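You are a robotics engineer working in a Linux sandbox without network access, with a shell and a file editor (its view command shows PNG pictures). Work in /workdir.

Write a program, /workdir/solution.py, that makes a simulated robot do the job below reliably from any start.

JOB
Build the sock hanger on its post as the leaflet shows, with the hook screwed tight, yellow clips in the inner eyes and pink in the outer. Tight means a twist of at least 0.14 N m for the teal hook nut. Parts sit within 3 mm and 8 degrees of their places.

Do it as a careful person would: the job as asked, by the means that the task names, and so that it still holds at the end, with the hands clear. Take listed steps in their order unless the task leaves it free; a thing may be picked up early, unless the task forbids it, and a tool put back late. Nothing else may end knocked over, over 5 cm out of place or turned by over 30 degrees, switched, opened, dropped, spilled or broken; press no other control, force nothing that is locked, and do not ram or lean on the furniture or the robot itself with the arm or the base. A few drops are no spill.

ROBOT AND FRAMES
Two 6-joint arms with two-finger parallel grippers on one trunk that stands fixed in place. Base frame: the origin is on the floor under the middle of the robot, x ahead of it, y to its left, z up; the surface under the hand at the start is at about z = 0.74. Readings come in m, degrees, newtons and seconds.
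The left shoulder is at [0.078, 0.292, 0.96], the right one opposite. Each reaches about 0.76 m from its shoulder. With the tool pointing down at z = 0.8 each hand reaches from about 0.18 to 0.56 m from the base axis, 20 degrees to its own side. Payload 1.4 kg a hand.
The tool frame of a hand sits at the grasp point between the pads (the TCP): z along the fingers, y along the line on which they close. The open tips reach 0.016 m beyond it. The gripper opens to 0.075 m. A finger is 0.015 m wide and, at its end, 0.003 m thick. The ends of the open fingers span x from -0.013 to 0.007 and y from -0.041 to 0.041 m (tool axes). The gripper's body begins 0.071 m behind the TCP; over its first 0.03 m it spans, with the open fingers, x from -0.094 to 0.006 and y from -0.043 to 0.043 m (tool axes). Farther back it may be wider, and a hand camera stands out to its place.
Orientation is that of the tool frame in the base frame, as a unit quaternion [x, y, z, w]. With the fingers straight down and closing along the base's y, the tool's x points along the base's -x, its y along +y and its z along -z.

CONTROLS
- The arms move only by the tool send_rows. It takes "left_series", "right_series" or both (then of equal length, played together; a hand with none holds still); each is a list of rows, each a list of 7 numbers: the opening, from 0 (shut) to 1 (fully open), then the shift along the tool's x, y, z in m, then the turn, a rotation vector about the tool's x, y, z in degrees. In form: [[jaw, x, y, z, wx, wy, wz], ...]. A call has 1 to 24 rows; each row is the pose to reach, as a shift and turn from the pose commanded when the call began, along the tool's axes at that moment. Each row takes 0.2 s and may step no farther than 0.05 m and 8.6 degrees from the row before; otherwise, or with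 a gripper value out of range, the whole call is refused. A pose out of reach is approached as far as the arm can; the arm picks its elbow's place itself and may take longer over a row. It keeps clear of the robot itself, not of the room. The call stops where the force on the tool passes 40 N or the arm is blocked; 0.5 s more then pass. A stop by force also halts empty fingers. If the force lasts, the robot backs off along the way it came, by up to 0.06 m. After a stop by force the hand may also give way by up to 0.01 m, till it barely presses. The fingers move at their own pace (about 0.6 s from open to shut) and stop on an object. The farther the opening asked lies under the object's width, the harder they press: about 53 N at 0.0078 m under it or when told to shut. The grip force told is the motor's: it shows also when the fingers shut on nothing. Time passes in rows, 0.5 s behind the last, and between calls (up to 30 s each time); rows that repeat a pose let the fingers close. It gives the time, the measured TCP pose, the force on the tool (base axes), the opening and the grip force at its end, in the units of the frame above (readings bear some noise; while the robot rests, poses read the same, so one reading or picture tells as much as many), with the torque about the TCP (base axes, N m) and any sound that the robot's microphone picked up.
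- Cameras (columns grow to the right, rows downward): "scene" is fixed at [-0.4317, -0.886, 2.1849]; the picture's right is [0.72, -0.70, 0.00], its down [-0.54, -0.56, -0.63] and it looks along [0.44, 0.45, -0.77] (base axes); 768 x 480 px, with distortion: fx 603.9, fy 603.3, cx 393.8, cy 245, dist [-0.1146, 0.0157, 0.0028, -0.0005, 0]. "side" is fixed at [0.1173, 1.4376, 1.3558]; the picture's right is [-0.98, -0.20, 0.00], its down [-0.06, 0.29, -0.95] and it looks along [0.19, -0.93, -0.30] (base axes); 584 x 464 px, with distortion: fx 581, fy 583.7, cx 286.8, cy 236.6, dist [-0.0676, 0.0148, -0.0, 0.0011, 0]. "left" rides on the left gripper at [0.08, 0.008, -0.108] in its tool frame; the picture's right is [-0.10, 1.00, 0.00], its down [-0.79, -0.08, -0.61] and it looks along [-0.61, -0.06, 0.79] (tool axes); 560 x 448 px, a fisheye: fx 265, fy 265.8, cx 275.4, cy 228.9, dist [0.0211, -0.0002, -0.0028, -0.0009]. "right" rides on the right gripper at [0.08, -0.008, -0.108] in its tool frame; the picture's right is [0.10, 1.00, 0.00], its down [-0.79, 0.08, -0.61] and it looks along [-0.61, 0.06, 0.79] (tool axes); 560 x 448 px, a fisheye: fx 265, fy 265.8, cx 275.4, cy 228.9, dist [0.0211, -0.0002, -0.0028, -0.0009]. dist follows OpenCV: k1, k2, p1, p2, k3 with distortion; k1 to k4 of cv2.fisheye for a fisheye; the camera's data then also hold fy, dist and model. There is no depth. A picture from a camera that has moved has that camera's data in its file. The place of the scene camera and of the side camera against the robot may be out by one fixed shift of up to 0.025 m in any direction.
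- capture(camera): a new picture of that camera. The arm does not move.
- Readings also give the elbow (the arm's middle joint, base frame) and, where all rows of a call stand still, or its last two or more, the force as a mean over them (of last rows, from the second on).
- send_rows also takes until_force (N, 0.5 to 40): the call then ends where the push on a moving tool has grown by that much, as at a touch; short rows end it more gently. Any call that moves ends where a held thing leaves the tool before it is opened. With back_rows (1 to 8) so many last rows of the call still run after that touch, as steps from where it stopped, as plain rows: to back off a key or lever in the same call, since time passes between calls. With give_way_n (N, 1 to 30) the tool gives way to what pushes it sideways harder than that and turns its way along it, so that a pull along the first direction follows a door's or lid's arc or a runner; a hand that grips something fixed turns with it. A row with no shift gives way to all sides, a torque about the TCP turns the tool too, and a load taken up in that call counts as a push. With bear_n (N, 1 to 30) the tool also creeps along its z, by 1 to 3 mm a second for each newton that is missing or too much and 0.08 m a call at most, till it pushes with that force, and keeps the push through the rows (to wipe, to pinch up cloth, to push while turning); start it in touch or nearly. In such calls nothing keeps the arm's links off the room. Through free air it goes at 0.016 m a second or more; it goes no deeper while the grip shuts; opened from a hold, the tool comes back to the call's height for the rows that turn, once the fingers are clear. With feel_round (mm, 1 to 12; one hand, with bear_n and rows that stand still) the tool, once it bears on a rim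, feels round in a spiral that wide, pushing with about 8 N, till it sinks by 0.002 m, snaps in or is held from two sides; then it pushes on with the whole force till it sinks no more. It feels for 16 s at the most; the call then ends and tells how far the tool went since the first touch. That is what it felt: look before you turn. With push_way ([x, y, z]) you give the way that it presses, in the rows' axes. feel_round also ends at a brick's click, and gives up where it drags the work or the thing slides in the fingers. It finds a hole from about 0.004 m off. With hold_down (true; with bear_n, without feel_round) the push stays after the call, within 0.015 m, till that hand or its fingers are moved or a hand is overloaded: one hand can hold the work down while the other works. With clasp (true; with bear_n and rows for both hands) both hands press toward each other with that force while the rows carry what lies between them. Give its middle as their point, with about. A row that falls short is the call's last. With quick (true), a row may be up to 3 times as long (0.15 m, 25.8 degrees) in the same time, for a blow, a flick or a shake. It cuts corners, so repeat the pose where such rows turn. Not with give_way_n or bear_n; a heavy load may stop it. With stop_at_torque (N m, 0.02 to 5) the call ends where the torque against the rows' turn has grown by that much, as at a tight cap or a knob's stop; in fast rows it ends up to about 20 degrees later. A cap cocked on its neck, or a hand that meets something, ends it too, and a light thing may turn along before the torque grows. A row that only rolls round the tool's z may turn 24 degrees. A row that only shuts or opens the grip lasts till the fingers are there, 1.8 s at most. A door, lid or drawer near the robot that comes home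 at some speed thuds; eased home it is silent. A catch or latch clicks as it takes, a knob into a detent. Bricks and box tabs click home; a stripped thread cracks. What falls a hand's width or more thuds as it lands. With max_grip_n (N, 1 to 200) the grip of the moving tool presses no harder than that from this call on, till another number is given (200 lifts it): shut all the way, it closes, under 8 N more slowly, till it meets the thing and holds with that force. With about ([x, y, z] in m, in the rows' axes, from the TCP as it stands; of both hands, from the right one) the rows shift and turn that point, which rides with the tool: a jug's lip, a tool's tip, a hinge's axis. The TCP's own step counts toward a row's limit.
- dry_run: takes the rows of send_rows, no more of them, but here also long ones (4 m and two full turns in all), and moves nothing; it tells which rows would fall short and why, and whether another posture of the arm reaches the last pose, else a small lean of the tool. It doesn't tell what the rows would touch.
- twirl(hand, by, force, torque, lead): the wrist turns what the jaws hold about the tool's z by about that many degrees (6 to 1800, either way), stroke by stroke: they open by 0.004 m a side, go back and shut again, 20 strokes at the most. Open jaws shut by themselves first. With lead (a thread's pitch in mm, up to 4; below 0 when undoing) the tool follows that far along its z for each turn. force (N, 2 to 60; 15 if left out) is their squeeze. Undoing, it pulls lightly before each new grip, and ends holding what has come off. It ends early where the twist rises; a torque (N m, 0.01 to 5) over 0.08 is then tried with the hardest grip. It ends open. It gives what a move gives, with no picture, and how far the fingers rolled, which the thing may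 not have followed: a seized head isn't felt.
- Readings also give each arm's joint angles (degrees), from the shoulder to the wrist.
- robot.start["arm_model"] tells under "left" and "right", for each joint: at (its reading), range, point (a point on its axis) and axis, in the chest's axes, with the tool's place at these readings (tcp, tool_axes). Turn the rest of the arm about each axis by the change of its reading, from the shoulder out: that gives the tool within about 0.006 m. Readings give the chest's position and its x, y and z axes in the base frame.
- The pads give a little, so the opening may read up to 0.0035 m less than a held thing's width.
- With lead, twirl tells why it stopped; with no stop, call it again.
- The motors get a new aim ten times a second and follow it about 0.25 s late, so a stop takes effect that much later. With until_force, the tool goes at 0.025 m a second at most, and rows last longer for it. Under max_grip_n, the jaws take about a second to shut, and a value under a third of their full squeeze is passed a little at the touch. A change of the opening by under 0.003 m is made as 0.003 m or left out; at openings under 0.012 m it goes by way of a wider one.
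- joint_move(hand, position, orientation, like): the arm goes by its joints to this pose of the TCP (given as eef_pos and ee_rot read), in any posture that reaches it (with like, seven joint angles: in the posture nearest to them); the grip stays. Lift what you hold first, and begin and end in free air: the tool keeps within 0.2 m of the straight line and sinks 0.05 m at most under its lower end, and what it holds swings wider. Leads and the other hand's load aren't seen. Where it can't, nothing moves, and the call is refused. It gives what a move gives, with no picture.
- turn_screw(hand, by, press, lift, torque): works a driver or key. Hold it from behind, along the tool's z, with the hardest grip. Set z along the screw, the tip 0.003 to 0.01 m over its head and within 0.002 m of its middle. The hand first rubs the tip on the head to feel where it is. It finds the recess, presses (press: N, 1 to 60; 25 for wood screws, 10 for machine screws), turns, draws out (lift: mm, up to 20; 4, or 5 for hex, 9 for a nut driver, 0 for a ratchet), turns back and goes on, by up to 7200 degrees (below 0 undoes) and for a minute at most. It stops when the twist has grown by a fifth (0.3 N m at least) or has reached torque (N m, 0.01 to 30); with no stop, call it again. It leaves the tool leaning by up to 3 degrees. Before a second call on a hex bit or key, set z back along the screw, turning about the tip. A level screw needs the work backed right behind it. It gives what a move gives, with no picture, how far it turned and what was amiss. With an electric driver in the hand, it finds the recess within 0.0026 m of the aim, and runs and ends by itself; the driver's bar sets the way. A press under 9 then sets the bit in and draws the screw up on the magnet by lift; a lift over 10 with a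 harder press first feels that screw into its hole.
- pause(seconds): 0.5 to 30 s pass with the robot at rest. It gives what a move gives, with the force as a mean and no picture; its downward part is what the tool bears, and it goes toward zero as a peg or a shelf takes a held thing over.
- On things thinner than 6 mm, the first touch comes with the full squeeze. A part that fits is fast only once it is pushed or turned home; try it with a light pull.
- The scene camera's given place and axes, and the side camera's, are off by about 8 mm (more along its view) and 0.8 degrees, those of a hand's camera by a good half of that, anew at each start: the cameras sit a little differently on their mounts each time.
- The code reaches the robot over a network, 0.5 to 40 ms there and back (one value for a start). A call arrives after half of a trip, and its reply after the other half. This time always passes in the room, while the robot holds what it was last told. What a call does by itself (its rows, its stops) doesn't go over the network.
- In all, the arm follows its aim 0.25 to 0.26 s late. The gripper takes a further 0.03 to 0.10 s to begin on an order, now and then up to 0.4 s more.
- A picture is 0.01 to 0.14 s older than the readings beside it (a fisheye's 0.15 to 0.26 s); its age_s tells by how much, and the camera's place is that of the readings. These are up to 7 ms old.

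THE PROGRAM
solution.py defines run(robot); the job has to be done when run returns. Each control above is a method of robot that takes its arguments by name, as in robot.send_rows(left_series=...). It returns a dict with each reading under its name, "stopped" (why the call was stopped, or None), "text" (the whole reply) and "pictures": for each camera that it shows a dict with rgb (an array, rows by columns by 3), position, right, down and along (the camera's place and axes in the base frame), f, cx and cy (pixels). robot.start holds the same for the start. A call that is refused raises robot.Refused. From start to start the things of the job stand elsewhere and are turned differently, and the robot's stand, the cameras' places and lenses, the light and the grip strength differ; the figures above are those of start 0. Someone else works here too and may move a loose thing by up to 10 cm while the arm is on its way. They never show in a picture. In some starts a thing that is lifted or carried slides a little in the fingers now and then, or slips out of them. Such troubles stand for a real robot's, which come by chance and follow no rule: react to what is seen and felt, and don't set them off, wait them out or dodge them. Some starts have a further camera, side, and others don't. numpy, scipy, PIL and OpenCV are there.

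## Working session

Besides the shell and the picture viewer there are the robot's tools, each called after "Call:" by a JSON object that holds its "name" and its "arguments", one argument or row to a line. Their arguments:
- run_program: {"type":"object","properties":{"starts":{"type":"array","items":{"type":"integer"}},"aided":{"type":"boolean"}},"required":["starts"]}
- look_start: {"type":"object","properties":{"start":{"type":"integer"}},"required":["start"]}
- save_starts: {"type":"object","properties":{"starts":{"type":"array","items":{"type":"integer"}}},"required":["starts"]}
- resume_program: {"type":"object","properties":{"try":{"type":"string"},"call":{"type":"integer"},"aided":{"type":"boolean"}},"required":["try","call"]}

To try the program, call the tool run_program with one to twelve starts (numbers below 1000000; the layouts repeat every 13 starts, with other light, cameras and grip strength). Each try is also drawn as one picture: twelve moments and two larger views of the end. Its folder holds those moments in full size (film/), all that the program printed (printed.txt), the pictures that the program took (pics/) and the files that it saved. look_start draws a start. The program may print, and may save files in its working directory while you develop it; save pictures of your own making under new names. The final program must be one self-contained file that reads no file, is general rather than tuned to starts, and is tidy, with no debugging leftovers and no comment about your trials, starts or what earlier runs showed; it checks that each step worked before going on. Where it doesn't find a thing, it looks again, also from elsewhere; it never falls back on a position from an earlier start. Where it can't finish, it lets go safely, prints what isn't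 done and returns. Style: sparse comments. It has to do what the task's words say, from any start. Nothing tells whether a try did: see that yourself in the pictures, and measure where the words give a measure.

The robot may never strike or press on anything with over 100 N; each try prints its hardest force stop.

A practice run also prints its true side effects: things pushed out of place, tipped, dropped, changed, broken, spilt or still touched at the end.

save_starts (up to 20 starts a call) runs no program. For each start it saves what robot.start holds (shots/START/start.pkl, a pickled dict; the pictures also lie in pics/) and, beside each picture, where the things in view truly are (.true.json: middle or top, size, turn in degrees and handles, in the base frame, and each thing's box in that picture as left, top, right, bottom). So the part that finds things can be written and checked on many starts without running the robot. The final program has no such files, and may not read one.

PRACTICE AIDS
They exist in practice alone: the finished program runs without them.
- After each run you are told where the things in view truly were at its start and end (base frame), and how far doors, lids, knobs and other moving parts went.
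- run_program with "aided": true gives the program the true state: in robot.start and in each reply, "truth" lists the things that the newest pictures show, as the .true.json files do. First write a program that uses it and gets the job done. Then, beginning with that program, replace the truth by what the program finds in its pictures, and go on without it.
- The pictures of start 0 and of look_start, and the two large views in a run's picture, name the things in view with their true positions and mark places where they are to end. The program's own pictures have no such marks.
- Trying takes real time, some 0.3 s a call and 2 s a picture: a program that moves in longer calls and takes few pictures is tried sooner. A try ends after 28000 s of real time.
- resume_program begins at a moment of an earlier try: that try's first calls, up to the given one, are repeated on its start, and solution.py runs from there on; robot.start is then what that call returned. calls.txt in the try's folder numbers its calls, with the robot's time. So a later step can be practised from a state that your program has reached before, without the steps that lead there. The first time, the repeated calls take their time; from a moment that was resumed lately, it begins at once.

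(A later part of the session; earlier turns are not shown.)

```bash
cd /workdir; cat src/g_plan.py
```

```text
from f_world import *


# ---------------------------------------------------------------- planning

BACK = placed(0, 0, -30)


def surface(shape, count, keep=lambda points: points[:, 0] < 9):
    cloud = np.random.default_rng(0).uniform(shape.low, shape.high, (150000, 3))
    cloud = np.concatenate([shape.edges[:, 0], cloud[abs(shape.distance(cloud) + 0.4 * MM) < 0.4 * MM][:4000]])
    return thinned(cloud[keep(cloud)], count)


def hand_points():
    """Rows of a point on the hand, the side of the finger that it rides on, and the room that it needs."""
    camera = Shape([box(BLACK, (-20, 20), (-28, 28), (-36, 4), placed(80, 0, -108) @ spin(EY, -37 * DEG)),
                    box(BLACK, (10, 80), (-25, 25), (-150, -112))])
    body = Shape([box(BLACK, (-94, 7), (-43, 43), (-110, -71)), box(BLACK, (-90, 7), (-22, 22), (-71, -55)),
                  box(BLACK, (-84, 0), (-42, 42), (-270, -110))])
    groups = [(surface(camera, 70), 0, 7), (surface(body, 200, lambda p: p[:, 2] > -0.112), 0, 2),
              (surface(body, 50, lambda p: p[:, 2] < -0.112), 0, 10)]
    z = np.arange(-56, -9, 1.5)
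    _, front, pad, _, outer = (np.interp(z, FINGER[::-1, 0], column[::-1]) for column in FINGER.T)
    ridges = np.r_[np.c_[front, pad + 2, z], np.c_[7.5 + 0 * z, outer, z][::2]] * MM
    for side, finger in FINGERS.items():
        groups += [(surface(finger, 60, lambda p: p[:, 2] > -0.01), side, 0), (ridges * [1, side, 1], side, 1.7),
                   (surface(finger, 60, lambda p: p[:, 2] < -0.01), side, 1.7)]
    return np.array([[*point, side, room * MM] for points, side, room in groups for point in points])


HAND = hand_points()
TIPS = HAND[HAND[:, 2] > 11 * MM]
HAND_CORNERS = HAND[np.unique((HAND[:, :3] @ Rotation.random(300, 0).as_matrix()[:, 0].T).argmax(0))]


def hand_cloud(width, points=HAND):
    return points[:, :3] + np.asarray(width)[..., None, None] / 2 * points[:, 3:4] * EY


class Grasps:
    """Ways to hold a kind of part: the tool's pose in the part's frame, the width there, and a cost."""

    DEPTHS = [(0, 2, 0.0), (1, 7, 0.2), (2, 10, 0.7), (3, 12.5, 1.5)]
    SPARES = [(14, 0), (7, 1)]

    def __init__(self, kind, pinches):
        rows = []
        for pinch, width, cost, swings in pinches:
            pinch = pinch @ spin(EY, math.pi - np.radians(swings))
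            for x, z, shallow in self.DEPTHS[:3 if width > 20 and kind is not DISC else 4]:
                rows += [(pose, width * MM, (width + spare) * MM, cost + shallow + tight) for pose in pinch @ placed(-x, 0, -z)
                         for spare, tight in self.SPARES[:2 if kind in CLIPS else 1]]
        poses, widths, openings, costs = map(np.array, zip(*rows))
        fits = np.ones(len(poses), bool)
        for back, width, least in ((0, widths, -1.6), (0, openings, 1.5), (15, openings, 1.5), (30, openings, 1.5)):
            points = apply(poses @ placed(0, 0, -back), hand_cloud(width))
            fits &= kind.shape.distance(points.reshape(-1, 3)).reshape(len(poses), -1).min(1) > least * MM
        self.poses, self.widths, self.openings, self.costs = poses[fits], widths[fits], openings[fits], costs[fits]


ABOVE, AROUND, SIDES = np.arange(-60, 61, 10), np.arange(-180, 180, 10), np.r_[-140:-39:20, 40:141:20]
PINCHES = {
    ARM: [(placed(x, 0, 5, turn), 14, cost, ABOVE) for turn in (0, math.pi) for x, cost in ((22, 0.2), (28, 0), (80, 1), (86, 1))],
    DISC: [(placed(0, 0, z), 57, cost, ABOVE) for z, cost in ((4, 0), (6, 1))],
    NUT: [(placed(0, 0, 9) @ turn, 27.6, 0.5, AROUND) for turn in turns(24)]
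    + [(placed(0, 0, RING_HEIGHT + RING - 4) @ turn, 7, 0, ABOVE) for turn in turns(2)]
    + [(placed(0, 0, RING_HEIGHT, math.pi / 2) @ turn, 46.8, 2, AROUND) for turn in turns(2)]
    + [(placed(0, 0, RING_HEIGHT, math.pi / 2) @ spin(EX, angle * DEG) @ placed(0, RING, 0) @ turn, 8, 3, SIDES)
       for angle in range(-30, 181, 30) for turn in turns(2)],
    **{kind: [(placed(0, 0, z, math.pi / 2), width, cost, AROUND) for z, width, cost in ((7, 21.2, 0), (-27, 11, 2), (-47, 10, 3))]
       + [(placed(0, 0, z, math.pi / 2), 21.2, cost, ABOVE) for z, cost in ((9, 0), (10.5, 0.7))] for kind in CLIPS}}
GRASPS = {kind: Grasps(kind, pinches) for kind, pinches in PINCHES.items()}
LAST_RESORTS = {
    ARM: [(placed(x, 0, 5) @ spin(EX, turn), width, 1) for x in (0, 10, 40, 70, 98)
          for turn, width in ((0, 14), (math.pi / 2, 10), (math.pi, 14), (-math.pi / 2, 10))]
    + [(placed(x, 0, 5) @ turn, 26, 2) for x in (INNER_EYE, OUTER_EYE) for turn in turns(2)],
    DISC: [(placed(18, 0, 4) @ spin(EX, turn), 8, 2) for turn in (math.pi / 2, -math.pi / 2)],
    NUT: [],
    **{kind: [(placed(0, 0, z), 13.5 + z / 12, 1) for z in range(-56, -15, 4)]
       + [(placed(0, 0, z), width, 0.5) for z, width in ((-6, 16.4), (3, 21.2), (10, 21.2))] for kind in CLIPS}}


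class Station:
    """A place for a part: its poses that come to the same, the way out, and the heights at which it has to go in."""

    def __init__(self, kind, pose, slide=np.zeros(3), cost=0.0, any_turn=False, entries=(), host=None):
        self.offset, self.cost, self.entries, self.host = pose, cost, entries, host
        pose = self.pose
        upright = abs(pose[2, 2]) > 0.6
        if kind.round and not upright:
            level = frame(pose[:3, 3], along(pose[:3, 2], np.cross(EZ, pose[:3, 2])))
            self.poses = level @ kind.symmetries[[0, 1, 11, 12, 13, 23]]
        else:
            self.poses = pose @ (turns(24) if any_turn else kind.symmetries)
        self.slide = slide
        self.rise = slide + (72 if kind in CLIPS and upright else 28) * MM * EZ

    @property
    def pose(self):
        return self.host.face_up @ self.offset if self.host else self.offset


def stance_cost(arm, tools):
    """Low for a hand that points down with its joints well inside their limits."""
    read, true = arm.calibration.rough_joints(tools), arm.calibration.bent_joints(tools)
    room = np.minimum(slack(read), slack(true, TRUE_LIMITS)) / DEG
    cost = np.where(room > 2, (np.maximum(14 - room, 0) / 10) ** 2 + 2 * (1 + tools[..., 2, 2]), np.inf)
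    cost += (np.maximum(50 - np.minimum(read[..., 2], true[..., 2] + 12 * DEG) / DEG, 0) / 18) ** 2
    near = np.isfinite(cost) & (tools[..., 0, 3] - arm.calibration.shoulder[0, 3] < 0.3)
    cost[near] += room_cost((trunk_room(forward(arm.hand, read[near])) - 4 * MM) / 3.5)
    return cost


def room_cost(room):
    return np.where(room > 0.6 * MM, 1.5 * (np.maximum(6 - room / MM, 0) / 5) ** 2, np.inf)


def spurned_cost(arm, tools, spurned):
    """Steers away from grasps that have failed."""
    return sum(3 * ((abs(tools - tool)[:, :3, :3].max((1, 2)) < 0.3) & (np.linalg.norm((tools - tool)[:, :3, 3], axis=1) < 15 * MM))
               for other, tool in spurned if other is arm)


Step = namedtuple("Step", "arm tool hold width opening way_out target cost")


class Planner:
    STEP_COST = 5

    def __init__(self, world, arms):
        self.world, self.arms, self.spurned = world, arms, []

    def room(self, tools, width, without=None, far=8 * MM, points=HAND):
        distances = self.world.distance(apply(tools, hand_cloud(width, points)), without, far + 10 * MM)
        return np.minimum((distances - points[:, 4]).min(-1), far)

    def part_room(self, part, poses, far=15 * MM):
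        return self.world.distance(apply(poses, part.kind.skin), part, far).min(-1)

    def exits(self, part):
        """Straight up if that is free; otherwise slides out from under what covers the part."""
        kind = part.kind
        straight = Station(kind, part.pose)
        least = min(self.part_room(part, part.pose), 0) - 0.7 * MM

        def free(station):
            way = np.concatenate([np.linspace(0 * EZ, station.slide, 8), np.linspace(station.slide, station.slide + 84 * MM * EZ, 13)])
            room = self.part_room(part, shifted(part.pose, way))
            return room.min() > least and room[-10:].min() > 3 * MM

        if apart(kind, np.concatenate([kind.stows, PLACES[kind]]), part.pose).min() < 8 * MM or free(straight):
            return [straight]
        found = []
        for way in turns(16)[:, :3, 0]:
            slides = (Station(kind, part.pose, (length * way + 2 * EZ) * MM, length / 40) for length in range(15, 110, 15))
            found += itertools.islice(filter(free, slides), 1)
        return found or [straight]

    def vacant(self, part, poses):
        rivals = CLIPS if part.kind in CLIPS else [part.kind]
        others = np.array([p.centre for p in self.world.parts if p is not part and p.kind in rivals] + [np.zeros(3)])
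        return [i for i, pose in enumerate(poses) if np.linalg.norm(others - apply(pose, part.kind.centre), axis=1).min() > 22 * MM]

    def stows(self, part):
        """Free places in the racks, on the rails and on the pegs; those near a part that lies loose cost more."""
        kind = part.kind
        entries = {ARM: (), DISC: (8,), NUT: (11,)}.get(kind, ENTRIES[kind])
        lying = np.array([p.centre for p in self.world.parts if p is not part and p.centre[2] < 0.775] + [np.zeros(3)])
        poses = kind.stows[self.vacant(part, kind.stows)]
        crowding = np.exp(-(np.linalg.norm(poses[:, None, :3, 3] - lying, axis=-1) / 0.09) ** 2).sum(1) * (kind in CLIPS)
        return [Station(kind, pose, cost=4 * cost, any_turn=kind is NUT, entries=entries) for pose, cost in zip(poses, crowding)
                if kind is not ARM or self.part_room(part, shifted(pose, 4 * MM * EZ)) > 3 * MM]

    def rests(self, part):
        """Free spots on the mat."""
        kind = part.kind
        lying = kind.rests[:1] if kind.round else kind.rests
        lying = (turns(1 if kind is DISC else 12)[:, None] @ lying).reshape(-1, 4, 4)
        lying = shifted(lying, -apply(lying, kind.centre[None])[:, 0] * [1, 1, 0])
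        poses = np.concatenate([placed(x, y, MAT_TOP) @ lying for x in range(-125, 90, 50) for y in range(-140, 380, 65)])
        skin = apply(poses, kind.skin[:70])
        on_mat = on_board(skin, -5 * MM).all(1)
        poses, skin = poses[on_mat], skin[on_mat]
        skin[..., 2] = np.maximum(skin[..., 2], (MAT_TOP + 9) * MM)
        free = np.ones(len(poses), bool)
        for lift in np.arange(0, 76, 15) * MM:
            free &= self.world.distance(skin + lift * EZ, part, 10 * MM).min(1) > 8 * MM
        return [Station(kind, pose, cost=0.5) for pose in poses[free]]

    def visit_room(self, part, tools, widths, openings, slides, rises):
        """Room round the open hand as it comes in, and round the shut one on the part's way out."""
        stages = [(tools @ placed(0, 0, -back), openings) for back in (0, 15, 30)]
        stages += [(shifted(tools, slides + (rises - slides) * share), widths) for share in np.arange(7) / 6]
        stages += [(shifted(tools, slides * share), widths) for share in np.arange(5) / 5 if np.any(slides)]
        room = np.full(len(tools), np.inf)
        for poses, width in stages:
            left = room > -2 * MM
            room[left] = np.minimum(room[left], self.room(poses[left], (width + 0 * left)[left], part))
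        return room

    def visit_cost(self, arm, tools, rises):
        return (stance_cost(arm, tools) + stance_cost(arm, shifted(tools, rises))
                + stance_cost(arm, tools @ BACK)) / 3

    def first_step(self, part, goals):
        """The first move of the cheapest chain of grasps that brings a part to one of the goals, or None."""
        exits = self.exits(part)
        step = self.cheapest(part, exits, goals, [])
        if step is None or step.cost > 2.4 * self.STEP_COST:
            stops = [s for s in self.stows(part) + self.rests(part) if apart(part.kind, s.pose, part.pose) > 10 * MM]
            step = self.cheapest(part, exits, goals, stops) or step
        return step

    def cheapest(self, part, exits, goals, stops):
        """Shortest path over visits (a station, a hand and a grasp); only promising ones are checked for room."""
        grasps, stations = GRASPS[part.kind], exits + goals + stops
        count = len(grasps.poses)
        visits = []
        for s, station in enumerate(stations):
            rows = (station.poses[:, None, 2:3] @ grasps.poses)[:, :, 0]
            heights = np.einsum("vgi,gpi->vgp", rows[..., :3], hand_cloud(grasps.openings, HAND_CORNERS))
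            floor = (MAT_TOP if station.pose[2, 3] > 0.757 or s >= len(exits) else TABLE_TOP) * MM
            room = (heights - HAND_CORNERS[:, 4]).min(-1) + rows[..., 3] - floor
            v, g = np.nonzero((room > 0.6 * MM) & (rows[..., 2] < 0.1))
            tools, room = station.poses[v] @ grasps.poses[g], room[v, g]
            if station.pose[2, 2] > 0.6:
                room[tools[:, 2, 3] < station.pose[2, 3]] = 0
            if station.entries or s < len(exits):
                for width in (grasps.widths[g], grasps.openings[g]):
                    left = room > 0.6 * MM
                    room[left] = np.minimum(room[left], self.room(tools[left], width[left], part, 6 * MM, TIPS))
            visits.append([column[room > 0.6 * MM] for column in (np.full(len(g), s), g, tools, room)])
        place, grasp, tools, room = map(np.concatenate, zip(*visits))
        slides, rises, extra = (np.array([getattr(s, name) for s in stations])[place] for name in ("slide", "rise", "cost"))
        base = np.array([self.visit_cost(arm, tools, rises) + extra + spurned_cost(arm, tools, self.spurned) for arm in self.arms])
        hand, visit = np.nonzero(np.isfinite(base))
        base, grip, at = base[hand, visit], hand * count + grasp[visit], place[visit]
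        grip_cost = np.tile(grasps.costs, 2) + self.STEP_COST
        checked = np.zeros(len(room), bool)

        def least(index, values, size):
            result = np.full(size, np.inf)
            np.minimum.at(result, index, values)
            return result

        def spread_from(first, last, cost):
            resting_cost = np.full(len(stations), np.inf)
            for _ in range(3):
                resting_cost[first:last] = 0
                holding_cost = least(grip, resting_cost[at] + cost, 2 * count)
                resting_cost = least(at, (holding_cost + grip_cost)[grip] + cost, len(stations))
            resting_cost[first:last] = 0
            return resting_cost, holding_cost

        def through(cost):
            come, come_held = spread_from(0, len(exits), cost)
            go, go_held = spread_from(len(exits), len(exits) + len(goals), cost)
            cost = cost + grip_cost[grip]
            return cost + come[at] + go_held[grip], cost + come_held[grip] + go[at], go

        for _ in range(60):
            cost = base + room_cost(room[visit])
            total = np.minimum(*through(cost)[:2])
            known = np.where(checked[visit], cost, np.inf)
            picks, _, go = through(known)
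            picks = np.where(at < len(exits), picks, np.inf)
            if picks.min(initial=np.inf) <= total.min(initial=np.inf) + 0.3:
                break
            total[checked[visit]] = np.inf
            batch = np.argsort(total)[:120]
            batch = np.unique(visit[batch[np.isfinite(total[batch])]])
            room[batch] = self.visit_room(part, tools[batch], grasps.widths[grasp[batch]], grasps.openings[grasp[batch]],
                                          slides[batch], rises[batch])
            checked[batch] = True
        if not np.isfinite(picks).any():
            return None
        pick = picks.argmin()
        put = np.where((grip == grip[pick]) & (at >= len(exits)), known + go[at], np.inf).argmin()
        g, source = grasp[visit[pick]], stations[at[pick]]
        way_out = [np.r_[shift, 0, 0, 0] for shift in (source.slide, source.rise) if shift.any()]
        tool = tools[visit[pick]]
        hold = inv(tool) @ part.pose if part.kind in CLIPS else inv(grasps.poses[g])
        return Step(self.arms[hand[pick]], tool, hold, grasps.widths[g], grasps.openings[g], way_out, stations[at[put]], picks[pick])

    def odd_pinches(self, part, count=200000):
        """Random pinches from above, more or less askew: hands, tool poses, holds once the part has swivelled, widths, costs."""
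        kind, rng = part.kind, self.world.rng
        columns = list(zip(*PINCHES[kind] + LAST_RESORTS[kind]))[:3]
        choice = rng.integers(len(columns[0]), size=count)
        pinches, widths, costs = (np.array(column)[choice] for column in columns)
        angles = rng.uniform(0, 2 * math.pi, (2, count))
        pads = part.pose @ spin(EZ, angles[0] * kind.round) @ pinches @ spin(EY, angles[1])
        keep = (pads[:, 2, 2] < -0.25) & (abs(pads[:, 2, 1]) < 0.55)
        pads, widths, costs = pads[keep], widths[keep] * MM, costs[keep]
        skews = rng.uniform(-1, 1, len(pads)) * rng.choice([15, 40, 65], len(pads)) * DEG
        swivels = frame(pads[:, :3, 3]) @ spin(EZ, skews) @ frame(-pads[:, :3, 3])
        floor = np.where(on_board(pads[:, :3, 3], 10 * MM), MAT_TOP, TABLE_TOP) * MM
        tips = swivels @ pads
        tips[:, 2, 3] = np.maximum(tips[:, 2, 3], floor + 4.5 * MM)
        tips = tips @ placed(-1.5, 0, -16)
        heights = apply(tips, hand_cloud(widths / np.cos(skews) + 10 * MM, HAND_CORNERS))[..., 2] - HAND_CORNERS[:, 4]
        depths = np.minimum((heights.min(1) - floor - 0.3 * MM) / -tips[:, 2, 2], 12 * MM)
        tools = tips @ frame(np.outer(depths, EZ))
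        costs = costs + (skews / (15 * DEG)) ** 2 + (pads[:, 2, 1] / 0.3) ** 2 + (np.maximum(7 - depths / MM, 0) / 3) ** 2
        costs = np.array([costs + stance_cost(arm, tools) + spurned_cost(arm, tools, self.spurned) for arm in self.arms])
        order = np.argsort(costs.min(0))
        order = order[(np.isfinite(costs).any(0) & (depths > 1.5 * MM))[order]]
        return [column[order] for column in (costs.argmin(0), tools, inv(tools) @ swivels @ part.pose, widths, costs.min(0))]

    def odd_steps(self, part):
        """Steps that only bring a part out into the open, for where no proper grasp fits."""
        hands, tools, holds, widths, costs = self.odd_pinches(part)
        for batch in np.array_split(np.arange(len(tools)), 1 + len(tools) // 1000):
            x, y, z = np.moveaxis(apply(inv(tools[batch]) @ part.pose, part.kind.shape.edges[::2, 0]) / MM, -1, 0)
            between = (z < 18) & (x < 9) & (x > np.interp(-z, -FINGER[:, 0], FINGER[:, 1]) - 2)
            low, high = np.where(between, y, 0).min(1) * MM, np.where(between, y, 0).max(1) * MM
            tools[batch] = tools[batch] @ frame(np.outer((low + high) / 2, EY))
            play = self.world.rng.uniform(4, 14, len(batch)) * MM
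            openings = high - low + play
            room = np.where(openings < OPENING, play / 2, 0)
            for back, points in ((3, HAND[::7]), (3, HAND), (12, HAND), (21, HAND), (30, HAND)):
                left = room > 0.8 * MM
                room[left] = np.minimum(room[left], self.room(tools[batch[left]] @ placed(0, 0, -back), openings[left], part, points=points))
            left = room > 0.8 * MM
            room[left] = np.minimum(room[left], self.room(tools[batch[left]], (high - low)[left], part) + 0.5 * MM)
            totals = costs[batch] + 2 * room_cost(room)
            for k in np.argsort(totals)[:min(5, np.isfinite(totals).sum())]:
                i, arm = batch[k], self.arms[hands[batch[k]]]
                way_out, cost = self.way_out(arm, part, tools[i], holds[i], widths[i])
                if np.isfinite(cost + stance_cost(arm, tools[i] @ BACK)):
                    yield Step(arm, tools[i], holds[i], widths[i], openings[k], way_out, None, totals[k] + cost)

    def odd_step(self, part):
        steps = itertools.chain.from_iterable(self.odd_steps(part) for _ in range(10))
        return min(itertools.islice(steps, 8), key=lambda step: step.cost, default=None)

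    def way_out(self, arm, part, tool, hold, width, count=150):
        """Steps of the tool that lift a part a little, draw it aside and raise it; and their cost."""
        rng = self.world.rng
        lift = np.outer(rng.uniform(4, 25, count) * MM, np.r_[EZ, 0, 0, 0])
        aside = np.c_[rng.normal(0, 45 * MM, (count, 2)), np.zeros(count), rng.normal(0, 12 * DEG, (count, 3)) * (rng.random((count, 1)) < 0.6)]
        aside *= rng.random((count, 1))
        corners = np.stack([lift, lift + aside, lift + aside + np.r_[70 * MM * EZ, 0, 0, 0]], axis=1)
        shares = np.array([np.interp(np.r_[0:2.01:0.2], range(3), row) for row in np.eye(3)]).T
        tools = nudged(tool, (shares @ corners).reshape(-1, 6)).reshape(count, -1, 4, 4)
        cost = stance_cost(arm, tools).mean(1) + np.linalg.norm(aside * [25, 25, 0, 3, 3, 2], axis=1)
        start = min(self.part_room(part, tool @ hold), 0)
        left = np.nonzero(np.isfinite(cost))[0]
        rooms = np.full((2, count), np.inf)
        for k in (8, 10, 6, 7, 9, 5, 3, 1, 4, 2, 0):
            rooms[0, left] = np.minimum(rooms[0, left], self.part_room(part, tools[left, k] @ hold) - (start - 2 * MM) * (k < 6))
            left = left[rooms[0, left] > 0.6 * MM]
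            rooms[1, left] = np.minimum(rooms[1, left], self.room(tools[left, k], width, part))
            left = left[rooms[1, left] > 0.6 * MM]
        cost += room_cost(rooms).sum(0) - start / (2 * MM)
        return list(corners[cost.argmin()]), cost.min()

    def landing(self, arm, count=20000):
        """A tool pose that lays the held part on a free spot of the mat, as flat as the hold allows; or None."""
        part, rng = arm.held, self.world.rng
        tools = tool_pose(rng.uniform([-0.14, -0.17, 0], [0.1, 0.38, 0], (count, 3)), rng.uniform(-2.4, 2.4, count),
                          rng.uniform(-0.6, 1.3, count), rng.normal(0, 0.25, count))
        skin = apply(tools @ arm.hold, part.kind.skin[:80])
        hand = apply(tools, hand_cloud(arm.opening, HAND_CORNERS))[..., 2] - HAND_CORNERS[:, 4]
        rise = (MAT_TOP + 1.5) * MM - np.minimum(skin[..., 2].min(1), hand.min(1))
        tools[:, 2, 3] += rise
        poses = tools @ arm.hold
        centres = apply(poses, part.kind.centre[None])[:, 0]
        outward = unit((centres - arm.calibration.shoulder[:3, 3]) * [1, 1, 0])
        cost = self.visit_cost(arm, tools, 40 * MM * EZ) + centres[:, 2] / (2 * MM) + (poses[:, :3, 2] * outward).sum(1)
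        cost += np.linalg.norm(centres - part.centre, axis=1) / 0.15
        cost[~on_board(skin, -10 * MM).all(1)] = np.inf
        best = np.argsort(cost)[:min(400, np.isfinite(cost).sum())]
        flat = skin[best, :30] * [1, 1, 0]
        near = [self.world.distance(flat + (MAT_TOP + height) * MM * EZ, part, height * MM).min(1) / MM for height in (10, 45)]
        cost = cost[best] + np.where(near[0] > 8, (45 - near[1]) / 8, np.inf)
        best, cost = best[np.argsort(cost)[:40]], np.sort(cost)[:40]
        cost += room_cost(self.visit_room(part, tools[best], arm.width, arm.opening, np.zeros(3), 40 * MM * EZ))
        return tools[best[cost.argmin()]] if np.isfinite(cost).any() else None

    def best_pose(self, arm, station):
        """Of a station's poses, the one that suits the way the part is held; None if none does."""
        part = arm.held
        poses = station.pose @ turns(72) if part.kind.round else station.poses
        tools = poses @ inv(arm.hold)
        cost = self.visit_cost(arm, tools, station.rise)
        best = np.argsort(cost)[:min(40, np.isfinite(cost).sum())]
        if not len(best):
            return None
        tools = shifted(tools[best], 2 * MM * EZ)
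        cost = cost[best] + room_cost(self.visit_room(part, tools, arm.width, arm.opening, station.slide, station.rise) + MM)
        return poses[best[cost.argmin()]] if np.isfinite(cost.min()) else None

    def path_room(self, arm, joints):
        tools = arm.calibration.tool(arm.q, arm.way) @ inv(forward(arm.hand, arm.q + arm.calibration.state[6:12]))
        tools = tools @ forward(arm.hand, joints + arm.calibration.state[6:12])
        room = self.room(tools, arm.width, arm.held, 14 * MM)
        room = np.minimum(room, trunk_room(forward(arm.hand, joints)))
        return np.minimum(room, self.part_room(arm.held, tools @ arm.hold)) if arm.held else room

    def route(self, arm, goal):
        """Corners of a path among the joints that keeps the hand and its load clear, or None."""
        rng, ends = self.world.rng, np.array([arm.q, goal])
        rooms, spots = self.path_room(arm, ends), forward(arm.hand, ends)[:, :3, 3]

        def moved(q, shift):
            return arm.calibration.bounded(inverse(arm.hand, shifted(forward(arm.hand, q), np.asarray(shift) * MM)))

        def clear(corners):
            joints = np.concatenate([np.linspace(a, b, 2 + int(np.linalg.norm((b - a) * [0.5, 0.5, 0.4, 0.25, 0.2, 0.1]) / (8 * MM)))
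                                     for a, b in zip(corners, corners[1:])])
            gone = np.linalg.norm(forward(arm.hand, joints)[:, None, :3, 3] - spots, axis=-1)
            need = np.minimum((rooms - 1.5 * MM + gone * margin / 60).min(1), margin * MM)
            return all((self.path_room(arm, joints[i::3]) > need[i::3]).all() for i in range(min(3, len(joints))))

        def climbs(q):
            ways = [[q, moved(q, height * EZ)] for height in (25, 50, 80, 120, 180)]
            for aside in rng.normal([0, 0, 10], [35, 35, 10], (tries, 3)):
                ways.append([q, moved(q, aside), moved(q, aside + rng.normal([-10, 0, 130], [25, 25, 40]))])
            return [[q]] + list(itertools.islice(filter(clear, ways), 8))

        for margin, tries in ((12, 0), (12, 40), (5, 100)):
            if clear(ends):
                return [goal]
            paths = [first + last[::-1] for first, last in itertools.product(climbs(arm.q), climbs(goal))]
            for path in sorted(paths, key=lambda path: np.linalg.norm(np.diff(path, axis=0), axis=1).sum()):
                if clear(path):
                    return path[1:]
        return None

    def lowered(self, arm):
        """The tool's pose straight below, where the hand or its load is about to touch."""
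        tools = shifted(arm.tool, np.outer(np.arange(0, -200, -2) * MM, EZ))
        room = np.minimum(self.room(tools, arm.opening, arm.held), self.part_room(arm.held, tools @ arm.hold))
        return tools[np.argmax(room < min(room[0] - 0.5 * MM, MM))]

    def viewpoint(self, arms, points, before, lowest, reach=0.22):
        """An arm and its joints for a clear view of the points, from another side than the views before."""
        rng, middle, count = self.world.rng, points.mean(0), 1500
        options = []
        for arm in arms:
            tools = tool_pose(np.zeros(3), rng.uniform(-2, 2, count), rng.uniform(-0.4, 0.9, count), rng.normal(0, 0.3, count))
            cameras = tools @ arm.mount
            sight = cameras[:, :3, :3] @ unit(np.array([0, -0.3, 1]))
            distance = reach * rng.uniform(0.85, 1.7, count)
            eyes = middle - sight * distance[:, None]
            tools[:, :3, 3] = eyes - cameras[:, :3, 3]
            cost = stance_cost(arm, tools) + 3 * distance / reach + 8 * np.maximum(sight[:, 2] + 0.7, 0)
            cost[tools[:, 2, 3] < lowest] = np.inf
            for view in before:
                cost += 6 * np.exp((sight @ unit(middle - view.pose[:3, 3]) - 1) / 0.08)
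            best = np.argsort(cost)[:min(50, np.isfinite(cost).sum())]
            scene = Scene(self.world.items())
            for i in best[self.room(tools[best], OPENING, far=25 * MM) > 20 * MM] if len(best) else ():
                seen = scene.cast(eyes[i], unit(points - eyes[i]))[0] > np.linalg.norm(points - eyes[i], axis=1) - 3 * MM
                options.append((cost[i] - 5 * seen.mean(), arm, tools[i]))
        _, arm, tool = min(options, key=lambda option: option[0], default=(0, None, None))
        return arm, arm and arm.calibration.joints(tool, arm.way)
```

```bash
cd /workdir; cat src/i_skills.py src/j_build.py; cat dev.py; cat build.py
```

```text
from h_job import *


# ---------------------------------------------------------------- taking and putting

def unspun(kind, pose, like):
    """The pose of a round part, turned about its own axis to be like another."""
    return frame(pose[:3, 3], along(pose[:3, 2], like[:3, 0])) if kind.round else pose


class Handler(Worker):
    """Takes parts and puts them down, watching each step."""

    def confirm(self, part, views, prior, cover, spans=(12, 6, 3), least=0.55):
        """Fits a part near a pose; None if the pictures show that it isn't there."""
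        kind = part.kind
        fit = self.world.fit(kind, views, prior, cover, part, spans=spans)
        absence = self.world.absence(kind, views, fit.pose, part)
        log("confirm", kind.name, "%.2f" % fit.share, fit.count, "abs %.2f" % absence, gap(fit.pose, prior) / U)  # dbg
        plain = fit.share > 0.75 and fit.count > 30
        return fit if absence < (0.4 if plain else 0.15) and (fit.share > least or fit.total < 16) else None

    def refit(self, part, views, shift=0.8, turn=0.8):
        fit = self.confirm(part, views, part.pose, part.cover + doubt(part.kind, part.pose, shift, turn))
        if fit is None:
            raise Mishap(f"the {part.kind.name} is not where it was")
        part.pose, part.cover = supported(part.kind, fit.pose, fit.cover), fit.cover

    def watch_hold(self, arm):
        """Looks at the board and at the part in the fingers, which may have slid since it was gripped."""
        part, view = arm.held, self.look(arm)
        if not arm.gripping:
            raise Mishap(f"the {part.kind.name} slipped out")
        pose = arm.tool @ arm.first_hold
        to_board = lever(pose[:3, 3] - arm.tool[:3, 3]) @ np.kron(np.eye(2), arm.tool[:3, :3])
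        fits = []
        for shift, turn, span in (((1.2, 0.4, 1.2), (1.2, 2.2, 1.2), 10), ((5, 0.6, 5), (4, 12, 4), 30)):
            cover = to_board @ spread(shift, turn) @ to_board.T + doubt(part.kind, pose, 0, 0)
            fits.append(self.confirm(part, [view], pose, cover, (span, 6, 3), 0.35))
            if fits[-1] and fits[-1].share > 0.78:
                break
        fit = max(fits, key=lambda fit: fit.share + max(0.15, 7 / (fit.total + 1)) * (fit is fits[0]) if fit else -1)
        if fit is None:
            raise Mishap(f"the {part.kind.name} is askew in the fingers")
        part.pose = unspun(part.kind, fit.pose, pose)
        arm.hold = inv(arm.tool) @ part.pose
        if fit is not fits[0]:
            log("SLID", gap(arm.hold, arm.first_hold) / U)  # dbg
            arm.first_hold = arm.hold
        truth(part)  # dbg
        return view

    def reach(self, arm, tool, **options):
        if not arm.glide(tool, **options):
            raise Mishap("the hand was held up")

    def take(self, part, step):
        arm, planned = step.arm, part.pose
        self.park(self.arms[arm is self.arms[0]])
        arm.set_jaw(step.opening)
        self.travel(arm, arm.calibration.joints(step.tool @ BACK, arm.way))
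        for back in (16, 0, 10, 0):
            self.refit(part, [self.look(arm)])
            tool = unspun(part.kind, part.pose, planned) @ inv(planned) @ step.tool
            self.reach(arm, tool @ placed(0, 0, -back))
            miss = apply(inv(tool), arm.tool[:3, 3])
            if np.linalg.norm(miss * [1, 0.5, 1]) < 2.2 * MM:
                break
        arm.opening = step.opening
        arm.set_jaw(0)
        log("grip", "%.1f of %.1f" % (arm.width / MM, step.width / MM), "miss", miss / MM)  # dbg
        if not max(3 * MM, step.width - 6 * MM) < arm.width < step.width + 4 * MM:
            raise Mishap(f"the {part.kind.name} was not caught")
        arm.held, arm.grip = part, arm.width
        turn = inv(unspun(part.kind, part.pose, planned)) @ part.pose
        arm.hold = arm.first_hold = frame(miss * [-1, 0, -1]) @ step.hold @ turn
        start = arm.tool
        for move in step.way_out:
            self.reach(arm, nudged(start, move), free=move is step.way_out[-1])
        self.watch_hold(arm)

    def line_up(self, arm, station, place, height, aside):
        """Brings the held part to a height over its place, until it is seen to be there; False if it slid or met the rim."""
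        part, hold = arm.held, arm.hold
        tip = -height * MM * EZ * (part.kind in CLIPS)
        offset = (height + 2.5) * MM * EZ + aside * (height > 30)
        for tries in (2, 1, 0):
            arrived = arm.glide(shifted(station.pose @ place, offset) @ inv(arm.hold))
            view = self.watch_hold(arm)
            if station.host:
                self.refit(station.host, [view], 0.3, 0.2)
            miss = apply(part.pose - station.pose @ place, tip) - offset
            log("line", height, miss / MM, gap(part.pose, station.pose @ place)[3:5] / DEG)  # dbg
            if not arrived or miss[2] > 6 * MM or apart(part.kind, hold, arm.hold) > 6 * MM:
                return False
            if np.linalg.norm(miss[:2]) < {60: 2, 46: 6}.get(height, 0.9) * MM or not tries:
                return True
            self.reach(arm, shifted(station.pose @ place, offset + 9.5 * MM * EZ) @ inv(arm.hold))

    def put(self, arm, station):
        """Lowers the held part into a station; a clip that meets the rim is tried a little nearer and farther."""
        part = arm.held
        play = (2.5 if station.entries and part.kind not in CLIPS else 7) * MM
        for aside in np.array([0, 0, 4, -4, 0]) * MM:
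            pose, hold = self.planner.best_pose(arm, station), arm.hold
            if pose is None:
                break
            place = inv(station.pose) @ pose
            self.travel(arm, arm.calibration.joints(shifted(pose, station.rise) @ inv(hold), arm.way))
            view = self.watch_hold(arm)
            if apart(part.kind, hold, arm.hold) > 6 * MM:
                continue
            sight = unit((pose - view.pose)[:3, 3] * [1, 1, 0])
            if all(self.line_up(arm, station, place, height, aside * sight) for height in station.entries):
                pose = station.pose @ place
                if not station.entries:
                    self.reach(arm, shifted(pose, 9 * MM * EZ) @ inv(arm.hold))
                arm.glide(shifted(pose, -1.5 * MM * EZ) @ inv(arm.hold), pace=5 * MM, free=False)
                self.watch_hold(arm)
                log("seat", gap(part.pose, pose) / U, arm.reading("contact_force"))  # dbg
                if part.pose[2, 3] - pose[2, 3] < play:
                    return self.let_go(arm, pose)
            self.reach(arm, shifted(arm.tool, (pose[2, 3] + station.rise[2] - part.pose[2, 3]) * EZ))
        raise Mishap(f"the {part.kind.name} did not go in")

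    def set_down(self, arm):
        """Lays the held part on the mat, however it is held."""
        tool = self.planner.landing(arm)
        if tool is None:
            raise Mishap(f"there is no room to put the {arm.held.kind.name} down")
        self.travel(arm, arm.calibration.joints(shifted(tool, 40 * MM * EZ), arm.way))
        self.look(arm)
        arm.glide(tool, pace=5 * MM, free=False)
        self.let_go(arm, arm.tool @ arm.hold)

    def let_go(self, arm, pose):
        part, arm.held = arm.held, None
        arm.set_jaw(arm.opening)
        part.pose, part.cover = pose, doubt(part.kind, pose, (0.8, 0.8, 2.5), 1.5)
        self.reach(arm, arm.tool @ BACK)
        self.refit(part, [self.look(arm)])
        truth(part)  # dbg

    def put_away(self, arm):
        """Hangs a held clip in a rack if the hold allows it; otherwise lays the part on the mat."""
        part = arm.held
        stows = sorted(self.planner.stows(part), key=lambda stow: stow.cost) if part.kind in CLIPS else []
        stow = next((stow for stow in stows if self.planner.best_pose(arm, stow) is not None), None)
        if stow:
            with contextlib.suppress(Mishap):
                self.put(arm, stow)
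        if arm.held and arm.gripping:
            self.set_down(arm)

    def free_hands(self):
        """After a mishap: puts down what is still held, opens the fingers and draws back."""
        for arm in self.arms:
            if arm.held and arm.gripping:
                with contextlib.suppress(Mishap):
                    self.put_away(arm)
            if arm.held and arm.gripping:
                arm.glide(self.planner.lowered(arm), pace=5 * MM, free=False)
            arm.held = None
            if arm.jaw == 0:
                arm.set_jaw(arm.opening)
            if self.planner.room(arm.tool, arm.width, far=20 * MM) < 15 * MM:
                arm.glide(arm.tool @ BACK)
from i_skills import *


# ---------------------------------------------------------------- the job

TIGHT = 0.3
STROKE = 90 * DEG
ON_STUD = spread((0.3, 0.3, 1.5), (0.5, 0.5, 8))


def heading(pose):
    return math.atan2(pose[1, 0], pose[0, 0])


def hook_grip(nut, turn, pitch, up=0.0):
    return tool_pose([0, 0, nut.pose[2, 3] + (RING_HEIGHT - 4) * MM + up], turn, pitch)


def roll(arm, nut, start, end, pitch, up=0.0, **options):
    shares = np.linspace(0, 1, 2 + int(abs(end - start) / (6 * DEG)))[1:]
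    return arm.trace([hook_grip(nut, start + (end - start) * share, pitch, up) for share in shares], **options)


class Builder(Handler):
    def __init__(self, robot):
        super().__init__(robot)
        self.tight, self.twists = False, []

    def places(self, kind):
        if kind in CLIPS:
            return [Station(kind, EYES[kind], entries=ENTRIES[kind], host=host) for host in self.world.of(ARM) if self.seated(host)]
        return [Station(kind, pose, any_turn=kind is NUT, entries=ENTRIES[kind]) for pose in PLACES[kind]]

    def seated(self, part):
        kind = part.kind
        for pose in (station.pose @ twin for station in self.places(kind) for twin in kind.symmetries[:1 if kind.round else 2]):
            miss, axes = (part.pose - pose)[:3, 3] / MM, (part.pose * pose)[:3, :3].sum(0)
            if (np.hypot(*miss[:2]) < 3 and -3 - THREAD * (kind is NUT) < miss[2] < 3
                    and axes[0 if kind is ARM else 2:].min() > math.cos(6 * DEG)):
                return True
        return False

    def unseated(self, kind):
        return [part for part in self.world.of(kind) if not self.seated(part)]

    def carry(self, part, step):
        """Does one step; after a mishap it frees the hands and looks for the part again."""
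        log("STEP", part.kind.name, show(part.pose), step.arm.hand, desc(step.tool), "c%.1f" % step.cost, step.target and show(step.target.pose))  # dbg
        try:
            self.take(part, step)
            self.put(step.arm, step.target) if step.target else self.set_down(step.arm)
            if step.target and step.target.host and not self.seated(part):
                self.find_again(part)
        except Mishap as mishap:
            print(f"Trying again: {mishap}.")
            log("MISHAP", mishap)  # dbg
            self.planner.spurned.append((step.arm, step.tool))
            self.free_hands()
            self.find_again(step.target and step.target.host, part)
        checkpoint(self)  # dbg

    def find_again(self, *parts):
        for part in filter(None, parts):
            views = self.inspect(part.centre + AROUND_SPOT / 2, 2)
            try:
                self.refit(part, views, 2, 2)
            except Mishap:
                self.world.parts.remove(part)
                self.survey(part.centre)

    def advance(self, parts, goals):
        """Brings one of the parts a step nearer to one of its goals; False if no hand gets at any."""
        for plan in (lambda part: self.planner.first_step(part, goals(part)), self.planner.odd_step):
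            steps = [(part, step) for part in parts for step in [plan(part)] if step]
            if steps:
                self.carry(*min(steps, key=lambda pair: pair[1].cost))
                return True
        return False

    def strays(self):
        return [part for kind in CLIPS for part in self.unseated(kind) if apart(kind, kind.stows, part.pose).min() > 6 * MM]

    def tidy(self):
        """Hangs stray clips in the racks while there is still room to turn them."""
        for _ in range(8 * len(self.strays())):
            if not self.advance(self.strays(), self.planner.stows):
                return

    def install(self, kind):
        def goals(part):
            places = self.places(kind)
            return [places[i] for i in self.planner.vacant(part, [station.pose for station in places])]

        for _ in range(12 + 6 * kind.count):
            parts = self.unseated(kind)
            if not parts and not self.world.missing(kind):
                self.check([kind])
                if not self.unseated(kind) and not self.world.missing(kind):
                    return
            elif not self.advance([part for part in parts if goals(part)], goals):
                self.world.parts = [part for part in self.world.parts if part not in parts]
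                self.survey()
        raise Mishap(f"not every {kind.name} could be put in its place")

    def check(self, kinds):
        """Looks the hanger over from two sides."""
        parts = [part for kind in kinds for part in self.world.of(kind)]
        views = self.inspect(np.array([part.centre for part in self.world.parts if self.seated(part)]), 2, lowest=0.9)
        for part in parts:
            try:
                self.refit(part, views, (1, 1, 2), 1.5)
                truth(part)  # dbg
            except Mishap:
                self.find_again(part)

    def watch_nut(self, arm, nut):
        nut.pose, nut.cover = placed(0, 0, nut.pose[2, 3] / MM, heading(nut.pose)), ON_STUD
        self.refit(nut, [self.look(arm)])
        truth(nut)  # dbg

    def screw_stance(self, nut):
        """The hand, the middle heading and the pitch that leave the joints most room through a half turn."""
        def merit(stance):
            arm, middle, pitch = stance
            tools = hook_grip(nut, middle + np.linspace(-STROKE, STROKE, 9), pitch)
            return min(8 * DEG, *(slack(arm.calibration.joints(tool, arm.way)) for tool in tools),
                       *slack(arm.calibration.bent_joints(tools), TRUE_LIMITS)) - pitch / 10

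        return max(((arm, math.atan2(*-arm.calibration.shoulder[1::-1, 3]) + lead * DEG, pitch * DEG)
                    for arm in self.arms for lead in (0, -10, 10) for pitch in range(20, 41, 5)), key=merit)

    def twist(self, back=1):
        """How far a recent torque reading lies over those of the freely running nut."""
        return self.twists[-back] - np.percentile(self.twists, 25) if len(self.twists) >= back else 0.0

    def stroke(self, arm, nut, turn, end, pitch):
        """Turns the gripped hook toward a heading, in short steps once it goes hard; gives the heading reached."""
        stops, stopped = 0, False
        while turn > end + 2 * DEG and not self.tight:
            hard = stopped or self.twist() > 0.08
            goal = max(end, turn - (8 if hard else 60) * DEG)
            stopped = not roll(arm, nut, turn, goal, pitch, -MM, free=False, stop_at_torque=1.0 if hard else 0.3)
            stops += stopped
            if stops > 6 or not arm.gripping:
                raise Mishap("the hook does not turn")
            if stopped:
                turn += wrap(heading(arm.tool) + math.pi - turn)
            else:
                self.twists.append(arm.reading("torque")[2])
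                turn, self.tight = goal, self.twist() > TIGHT and self.twist(2) > 0.7 * TIGHT
                log("  twist", round(turn / DEG), arm.reading("torque") * 100, "%.2f" % self.twist(), "%.1f" % ((arm.aim - arm.q)[5] / DEG))  # dbg
        return turn

    def screw(self, nut):
        """Turns the hook clockwise in half turns until the twist has grown enough."""
        arm, middle, pitch = self.screw_stance(nut)
        log("screw", arm.hand, middle / DEG, pitch / DEG)  # dbg

        def first_turn():
            return middle - STROKE + 12 * DEG + (heading(nut.pose) - middle + STROKE - 12 * DEG) % math.pi

        turn, arm.opening = first_turn(), 64 * MM
        self.park(self.arms[arm is self.arms[0]])
        arm.set_jaw(arm.opening)
        self.travel(arm, arm.calibration.joints(hook_grip(nut, turn, pitch, 50 * MM), arm.way))
        self.watch_nut(arm, nut)
        self.reach(arm, hook_grip(nut, turn, pitch))
        for _ in range(16):
            self.watch_nut(arm, nut)
            turn += wrap(2 * (heading(nut.pose) - turn)) / 2
            self.reach(arm, hook_grip(nut, turn, pitch))
            arm.set_jaw(0)
            if not 3 * MM < arm.width < 10 * MM:
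                raise Mishap("the hook was not caught")
            hold, arm.grip = inv(arm.tool) @ nut.pose, arm.width
            turn = self.stroke(arm, nut, turn, middle - STROKE, pitch)
            nut.pose = arm.tool @ hold
            arm.relax()
            arm.set_jaw(arm.opening)
            if self.tight:
                break
            roll(arm, nut, turn, first_turn(), pitch)
            turn = first_turn()
        self.watch_nut(arm, nut)
        self.reach(arm, hook_grip(nut, turn, pitch, 50 * MM))

    def tighten(self):
        for _ in range(4):
            self.install(NUT)
            nut, = self.world.of(NUT)
            try:
                self.tight or self.screw(nut)
            except Mishap as mishap:
                print(f"Trying again: {mishap}.")
                log("MISHAP", mishap)  # dbg
                self.free_hands()
                self.find_again(nut)
            checkpoint(self)  # dbg
            if self.tight and self.seated(nut) and nut.pose[2, 3] < (NUT_SEAT + 2.5) * MM:
                return self.check([ARM])
            self.tight = False
        raise Mishap("the hook nut could not be screwed tight")

    def build(self):
        self.wake()
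        self.survey()
        checkpoint(self)  # dbg
        self.assemble()

    def assemble(self):
        self.tidy()
        self.install(ARM)
        self.install(DISC)
        self.tighten()
        for _ in range(2):
            for kind in CLIPS:
                if self.unseated(kind) or self.world.missing(kind):
                    self.install(kind)
            self.check(KINDS)

    def undone(self):
        counts = {kind: len(self.unseated(kind)) + self.world.missing(kind) for kind in KINDS}
        return [f"{count} {kind.name}(s) not in place" for kind, count in counts.items() if count] + ["hook not tight"] * (not self.tight)


def run(robot):
    builder = Builder(robot)
    try:
        builder.build()
    except (Mishap, robot.Refused) as mishap:
        print(f"Stopped: {mishap}.")
        builder.free_hands()
    for arm in builder.arms:
        with contextlib.suppress(Mishap, robot.Refused):
            builder.park(arm)
    print("Not done: " + "; ".join(builder.undone()) + "." if builder.undone() else "The sock hanger is built.")
import sys; sys.path.insert(0,'/workdir/src')
import j_build,traceback
from j_build import *
j_build.print=lambda *a: log('PRINT',*a) if not a[0].startswith('Trying') else None
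STATE.update(limit=1700,most=5)
def run(robot):
    try: j_build.run(Proxy(robot))
    except Enough: log('ENOUGH')
    except Exception: log(traceback.format_exc());raise
import glob,re
out=[]
for f in sorted(glob.glob('/workdir/src/[a-z]_*.py')):
    t=''.join(l for l in open(f) if not re.match(r'from \w+ import \*',l) and not l.rstrip().endswith('# dbg'))
    out.append(t.strip('\n'))
head='"""Builds the sock hanger: arms, disc and hook nut on the hub, then the clips in the eyes."""\n\n'
open('/workdir/final.py','w').write(head+'\n\n\n'.join(out)+'\n')
```

```bash
cd /workdir; cat rl.sh; cat vc.py; grep -n "" runs/026_start138/log.txt | awk '{ if ($3 ~ /^c4[0-5][0-9]$/) print }' | cut -c1-200 | head -70
```

```text
#!/bin/bash
# rl.sh RUNDIR [exclude] : compact log
grep -v -E " (FOUND|CHECKP${2:+|$2})" runs/$1*/log.txt -h | sed -E 's/^ *[0-9]+ //; s/ t[0-9]+ / /; s/ +/ /g; s/\. / /g; s/\.\]/]/g; s/\[ /[/g; s/ \]/]/g; s/ x\[[^]]*\]//g; s/-0 /0 /g; s/hanger //; s/(yellow|pink) clip/\1/; s/confirm/cf/; s/mine-true/m-t/; s/\.0 tilt/ tilt/' | cut -c1-130
"""vc.py RUNDIR scale mode call... : views by call number; mode: p plain, f full, t/w/y/k masks"""
from u import *
from f_world import *
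def views(R):
    calls=[]
    for l in open(R+'/log.txt'):
        w=l.split()
        if len(w)>3 and w[3]=='look' and int(w[1][1:]) not in calls: calls.append(int(w[1][1:]))
    return dict(zip(calls,sorted(glob.glob(R+'/views/*.pkl'))))
def load(R,c):
    V=views(R);k=max(x for x in V if x<=c);v=pickle.load(open(V[k],'rb'));v.rgb=v.rgb.astype(np.float32);return v
if __name__=='__main__':
    R=glob.glob('/workdir/runs/%s*'%sys.argv[1])[0];sc=float(sys.argv[2]);mode=sys.argv[3];ims=[]
    for c in sys.argv[4:]:
        v=load(R,int(c));im=v.rgb.astype(np.uint8)
        for m,col in (('t',TEAL),('w',WHITE),('y',YELLOW),('k',PINK)):
            if m in mode:
                cs,_=cv2.findContours(np.uint8(v.mask(col)),cv2.RETR_LIST,cv2.CHAIN_APPROX_NONE);im=np.ascontiguousarray(im);cv2.drawContours(im,cs,-1,(255,0,0),1)
        im=im[:,:,::-1] if 'f' in mode else im[40:340,110:450,::-1]
        im=cv2.resize(np.ascontiguousarray(im),None,fx=sc,fy=sc,interpolation=cv2.INTER_CUBIC);cv2.putText(im,c,(5,20),0,.6,(0,255,255),2);ims.append(im)
    mont(ims,'/workdir/v/a.png',min(len(ims),int(1420/ims[0].shape[1])),1)
```

```bash
cd /workdir; ./rl.sh 026_start138 "look|twist" | awk '{c=substr($1,2)+0; if (c>=385 && c<=470) print}'
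```

```text
c385 cf clamp disc 0.52 49 abs 0.00 [-1 -0.1 0.8 0.2 -0.3 -0.3]
c385 cf clamp disc 0.43 37 abs 0.00 [1.9 0.2 0.2 0.9 -17.9 16.3]
c385 TRUTH [0 0 852] yaw -125 tilt 0 m-t [-1 0.9 1.7]
c385 line 20 [-1 0.9 0.2] [-0.1 0.3]
c388 cf clamp disc 0.57 53 abs 0.00 [-0.9 -0.1 0.8 0.2 -0.1 2]
c388 cf clamp disc 0.43 38 abs 0.00 [0.9 -0.7 2.3 -3.2 -21 -11.1]
c388 TRUTH [0 -1 850] yaw -126 tilt 0 m-t [-1.2 0.1 1.2]
c388 line 20 [-1.2 -0.9 -2.3] [-0.1 0.5]
c391 cf clamp disc 0.57 55 abs 0.00 [-0.6 0 0.7 0.6 -0.9 8.8]
c391 cf clamp disc 0.49 43 abs 0.00 [1.5 0.3 1 2 -19.1 17]
c391 TRUTH [0 0 850] yaw -126 tilt 0 m-t [-0.7 -0.1 1]
c391 line 20 [-0.6 -0.1 -2.5] [0.3 -0.5]
c393 cf clamp disc 0.75 62 abs 0.00 [0.2 -0.1 -0.6 0.1 0.5 -7.3]
c393 cf clamp disc 0.72 57 abs 0.00 [2 -0.1 -1.6 0.2 -0.5 -2.1]
c393 TRUTH [1 -1 831] yaw -125 tilt 1 m-t [-0.3 0.5 0]
c393 seat [0.7 -0.5 0 -0.3 1.3 0.2] [-0.3 -1.4 3]
c396 cf clamp disc 0.96 86 abs 0.00 [0.8 -0.4 0 0.2 0.5 -2.1]
c396 TRUTH [1 -1 831] yaw -125 tilt 0 m-t [-0.2 0.6 0]
c402 cf clamp disc 0.95 140 abs 0.00 [0.2 0.2 -0.2 -0.4 -0.6 0.5]
c402 TRUTH [1 -1 831] yaw -125 tilt 0 m-t [-0.1 0.7 -0]
c402 STEP hook nut [5.8 433.8 754.1] z[-0.95 -0.26 0.16] right at [-67 414 771] tilt 51 head 17 c6.2 [0 0 841.4] z[0 0 1]
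c406 cf hook nut 0.27 12 abs 0.09 [0.8 -3.3 -0.1 0.2 0.1 0.7]
c406 MISHAP the hook nut is not where it was
c414 cf hook nut 0.21 40 abs 0.11 [-1.4 -2.2 -1.1 1 1.1 3.7]
c421 STEP hook nut [4.3 428.3 756.1] z[-0.99 -0.03 -0.12] left at [-72 428 760] tilt 7 head 92 c12.7 [0 0 841.4] z[0 0 1]
c424 cf hook nut 0.96 106 abs 0.00 [0.4 0.2 -1.2 -6.7 0.3 -1.1]
c426 cf hook nut 0.98 100 abs 0.00 [0.1 0.2 -0.8 -0.7 0.4 0]
c428 grip 8.1 of 8.0 miss [-0.2 0.4 -0.2]
c430 cf hook nut 0.38 35 abs 0.12 [-0.9 4.3 -1.5 -0.1 0.4 0.8]
c430 cf hook nut 0.96 86 abs 0.00 [-1.6 12.8 1.4 3.4 -2.3 9.2]
c430 SLID [-12.6 1.1 -3 3.4 -4.2 -8.5]
c430 TRUTH [-36 432 779] yaw -81 tilt 98 m-t [1.5 1.8 -1.3]
c435 cf hook nut 0.93 62 abs 0.00 [0.6 0.5 0.5 0.1 -0.2 1.1]
c435 TRUTH [4 3 908] yaw 3 tilt 1 m-t [-1 -0.4 -0.7]
c437 cf hook nut 0.95 75 abs 0.00 [0.6 0.5 0.5 0 0 1.3]
c437 TRUTH [1 1 887] yaw 2 tilt 1 m-t [-0.8 -0.6 0.2]
c437 line 5.6 [-0.3 0.5 -1.8] [0.1 0.8]
c439 cf hook nut 0.89 67 abs 0.00 [0.7 0.5 0.6 -0.2 0 1.4]
c439 TRUTH [0 0 884] yaw 1 tilt 1 m-t [-0.1 -0.2 -0.5]
c439 seat [0.3 -0.6 2.6 -0.6 -0.5 -0.2] [-3.8 2.4 1.6]
c441 MISHAP the hand was held up
c442 BOARD MOVED [1 -1 56] 0.0
c443 BOARD MOVED [-3 2 -8] 0.0
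c444 BOARD MOVED [1 -1 -31] 0.0
c453 cf hook nut 0.99 183 abs 0.00 [0.9 -8 -0.4 -3.6 0.2 0.5]
c453 STEP hook nut [0.8 -0.2 857.3] z[0.09 0 1] right at [6 0 931] tilt 15 head 2 c5.2 [0 0 841.4] z[0 0 1]
c456 cf hook nut 1.00 68 abs 0.00 [-0.2 0.1 -0.7 -0.1 0 -0.2]
c458 cf hook nut 1.00 71 abs 0.00 [0.5 -0.1 -0.6 -0.3 -0.1 0]
c460 grip 6.5 of 7.0 miss [0.8 0 1.8]
c461 BOARD MOVED [-2 -1 23] 0.0
c462 cf hook nut 1.00 61 abs 0.00 [-0.4 0.1 0.5 -0.2 0.3 -0.9]
c462 TRUTH [5 0 921] yaw 2 tilt 5 m-t [-1.6 -0.2 -2]
c463 BOARD MOVED [-2 1 -17] 0.0
c464 cf hook nut 1.00 54 abs 0.00 [-0.3 -0.2 0.6 -0.4 0.1 -0.7]
c464 TRUTH [1 -1 904] yaw 46 tilt 1 m-t [-4.4 1.5 -1.3]
c465 BOARD MOVED [0 -1 -5] 0.0
c466 cf hook nut 1.00 54 abs 0.00 [-0.4 -0.2 0.6 -0.3 0 -0.6]
c466 TRUTH [0 0 898] yaw 46 tilt 1 m-t [-4.3 -0.1 -1.8]
c466 line 5.6 [-4.4 -0.1 7.2] [0 0.2]
c467 BOARD MOVED [-4 0 6] 0.0
c468 BOARD MOVED [5 0 0] 0.0
c469 cf hook nut 1.00 50 abs 0.00 [-0.4 -0.3 0.7 -0.4 0.3 -1]
c469 TRUTH [1 0 905] yaw 46 tilt 1 m-t [-3.1 0 -1.2]
c470 BOARD MOVED [1 0 -6] 0.0
```

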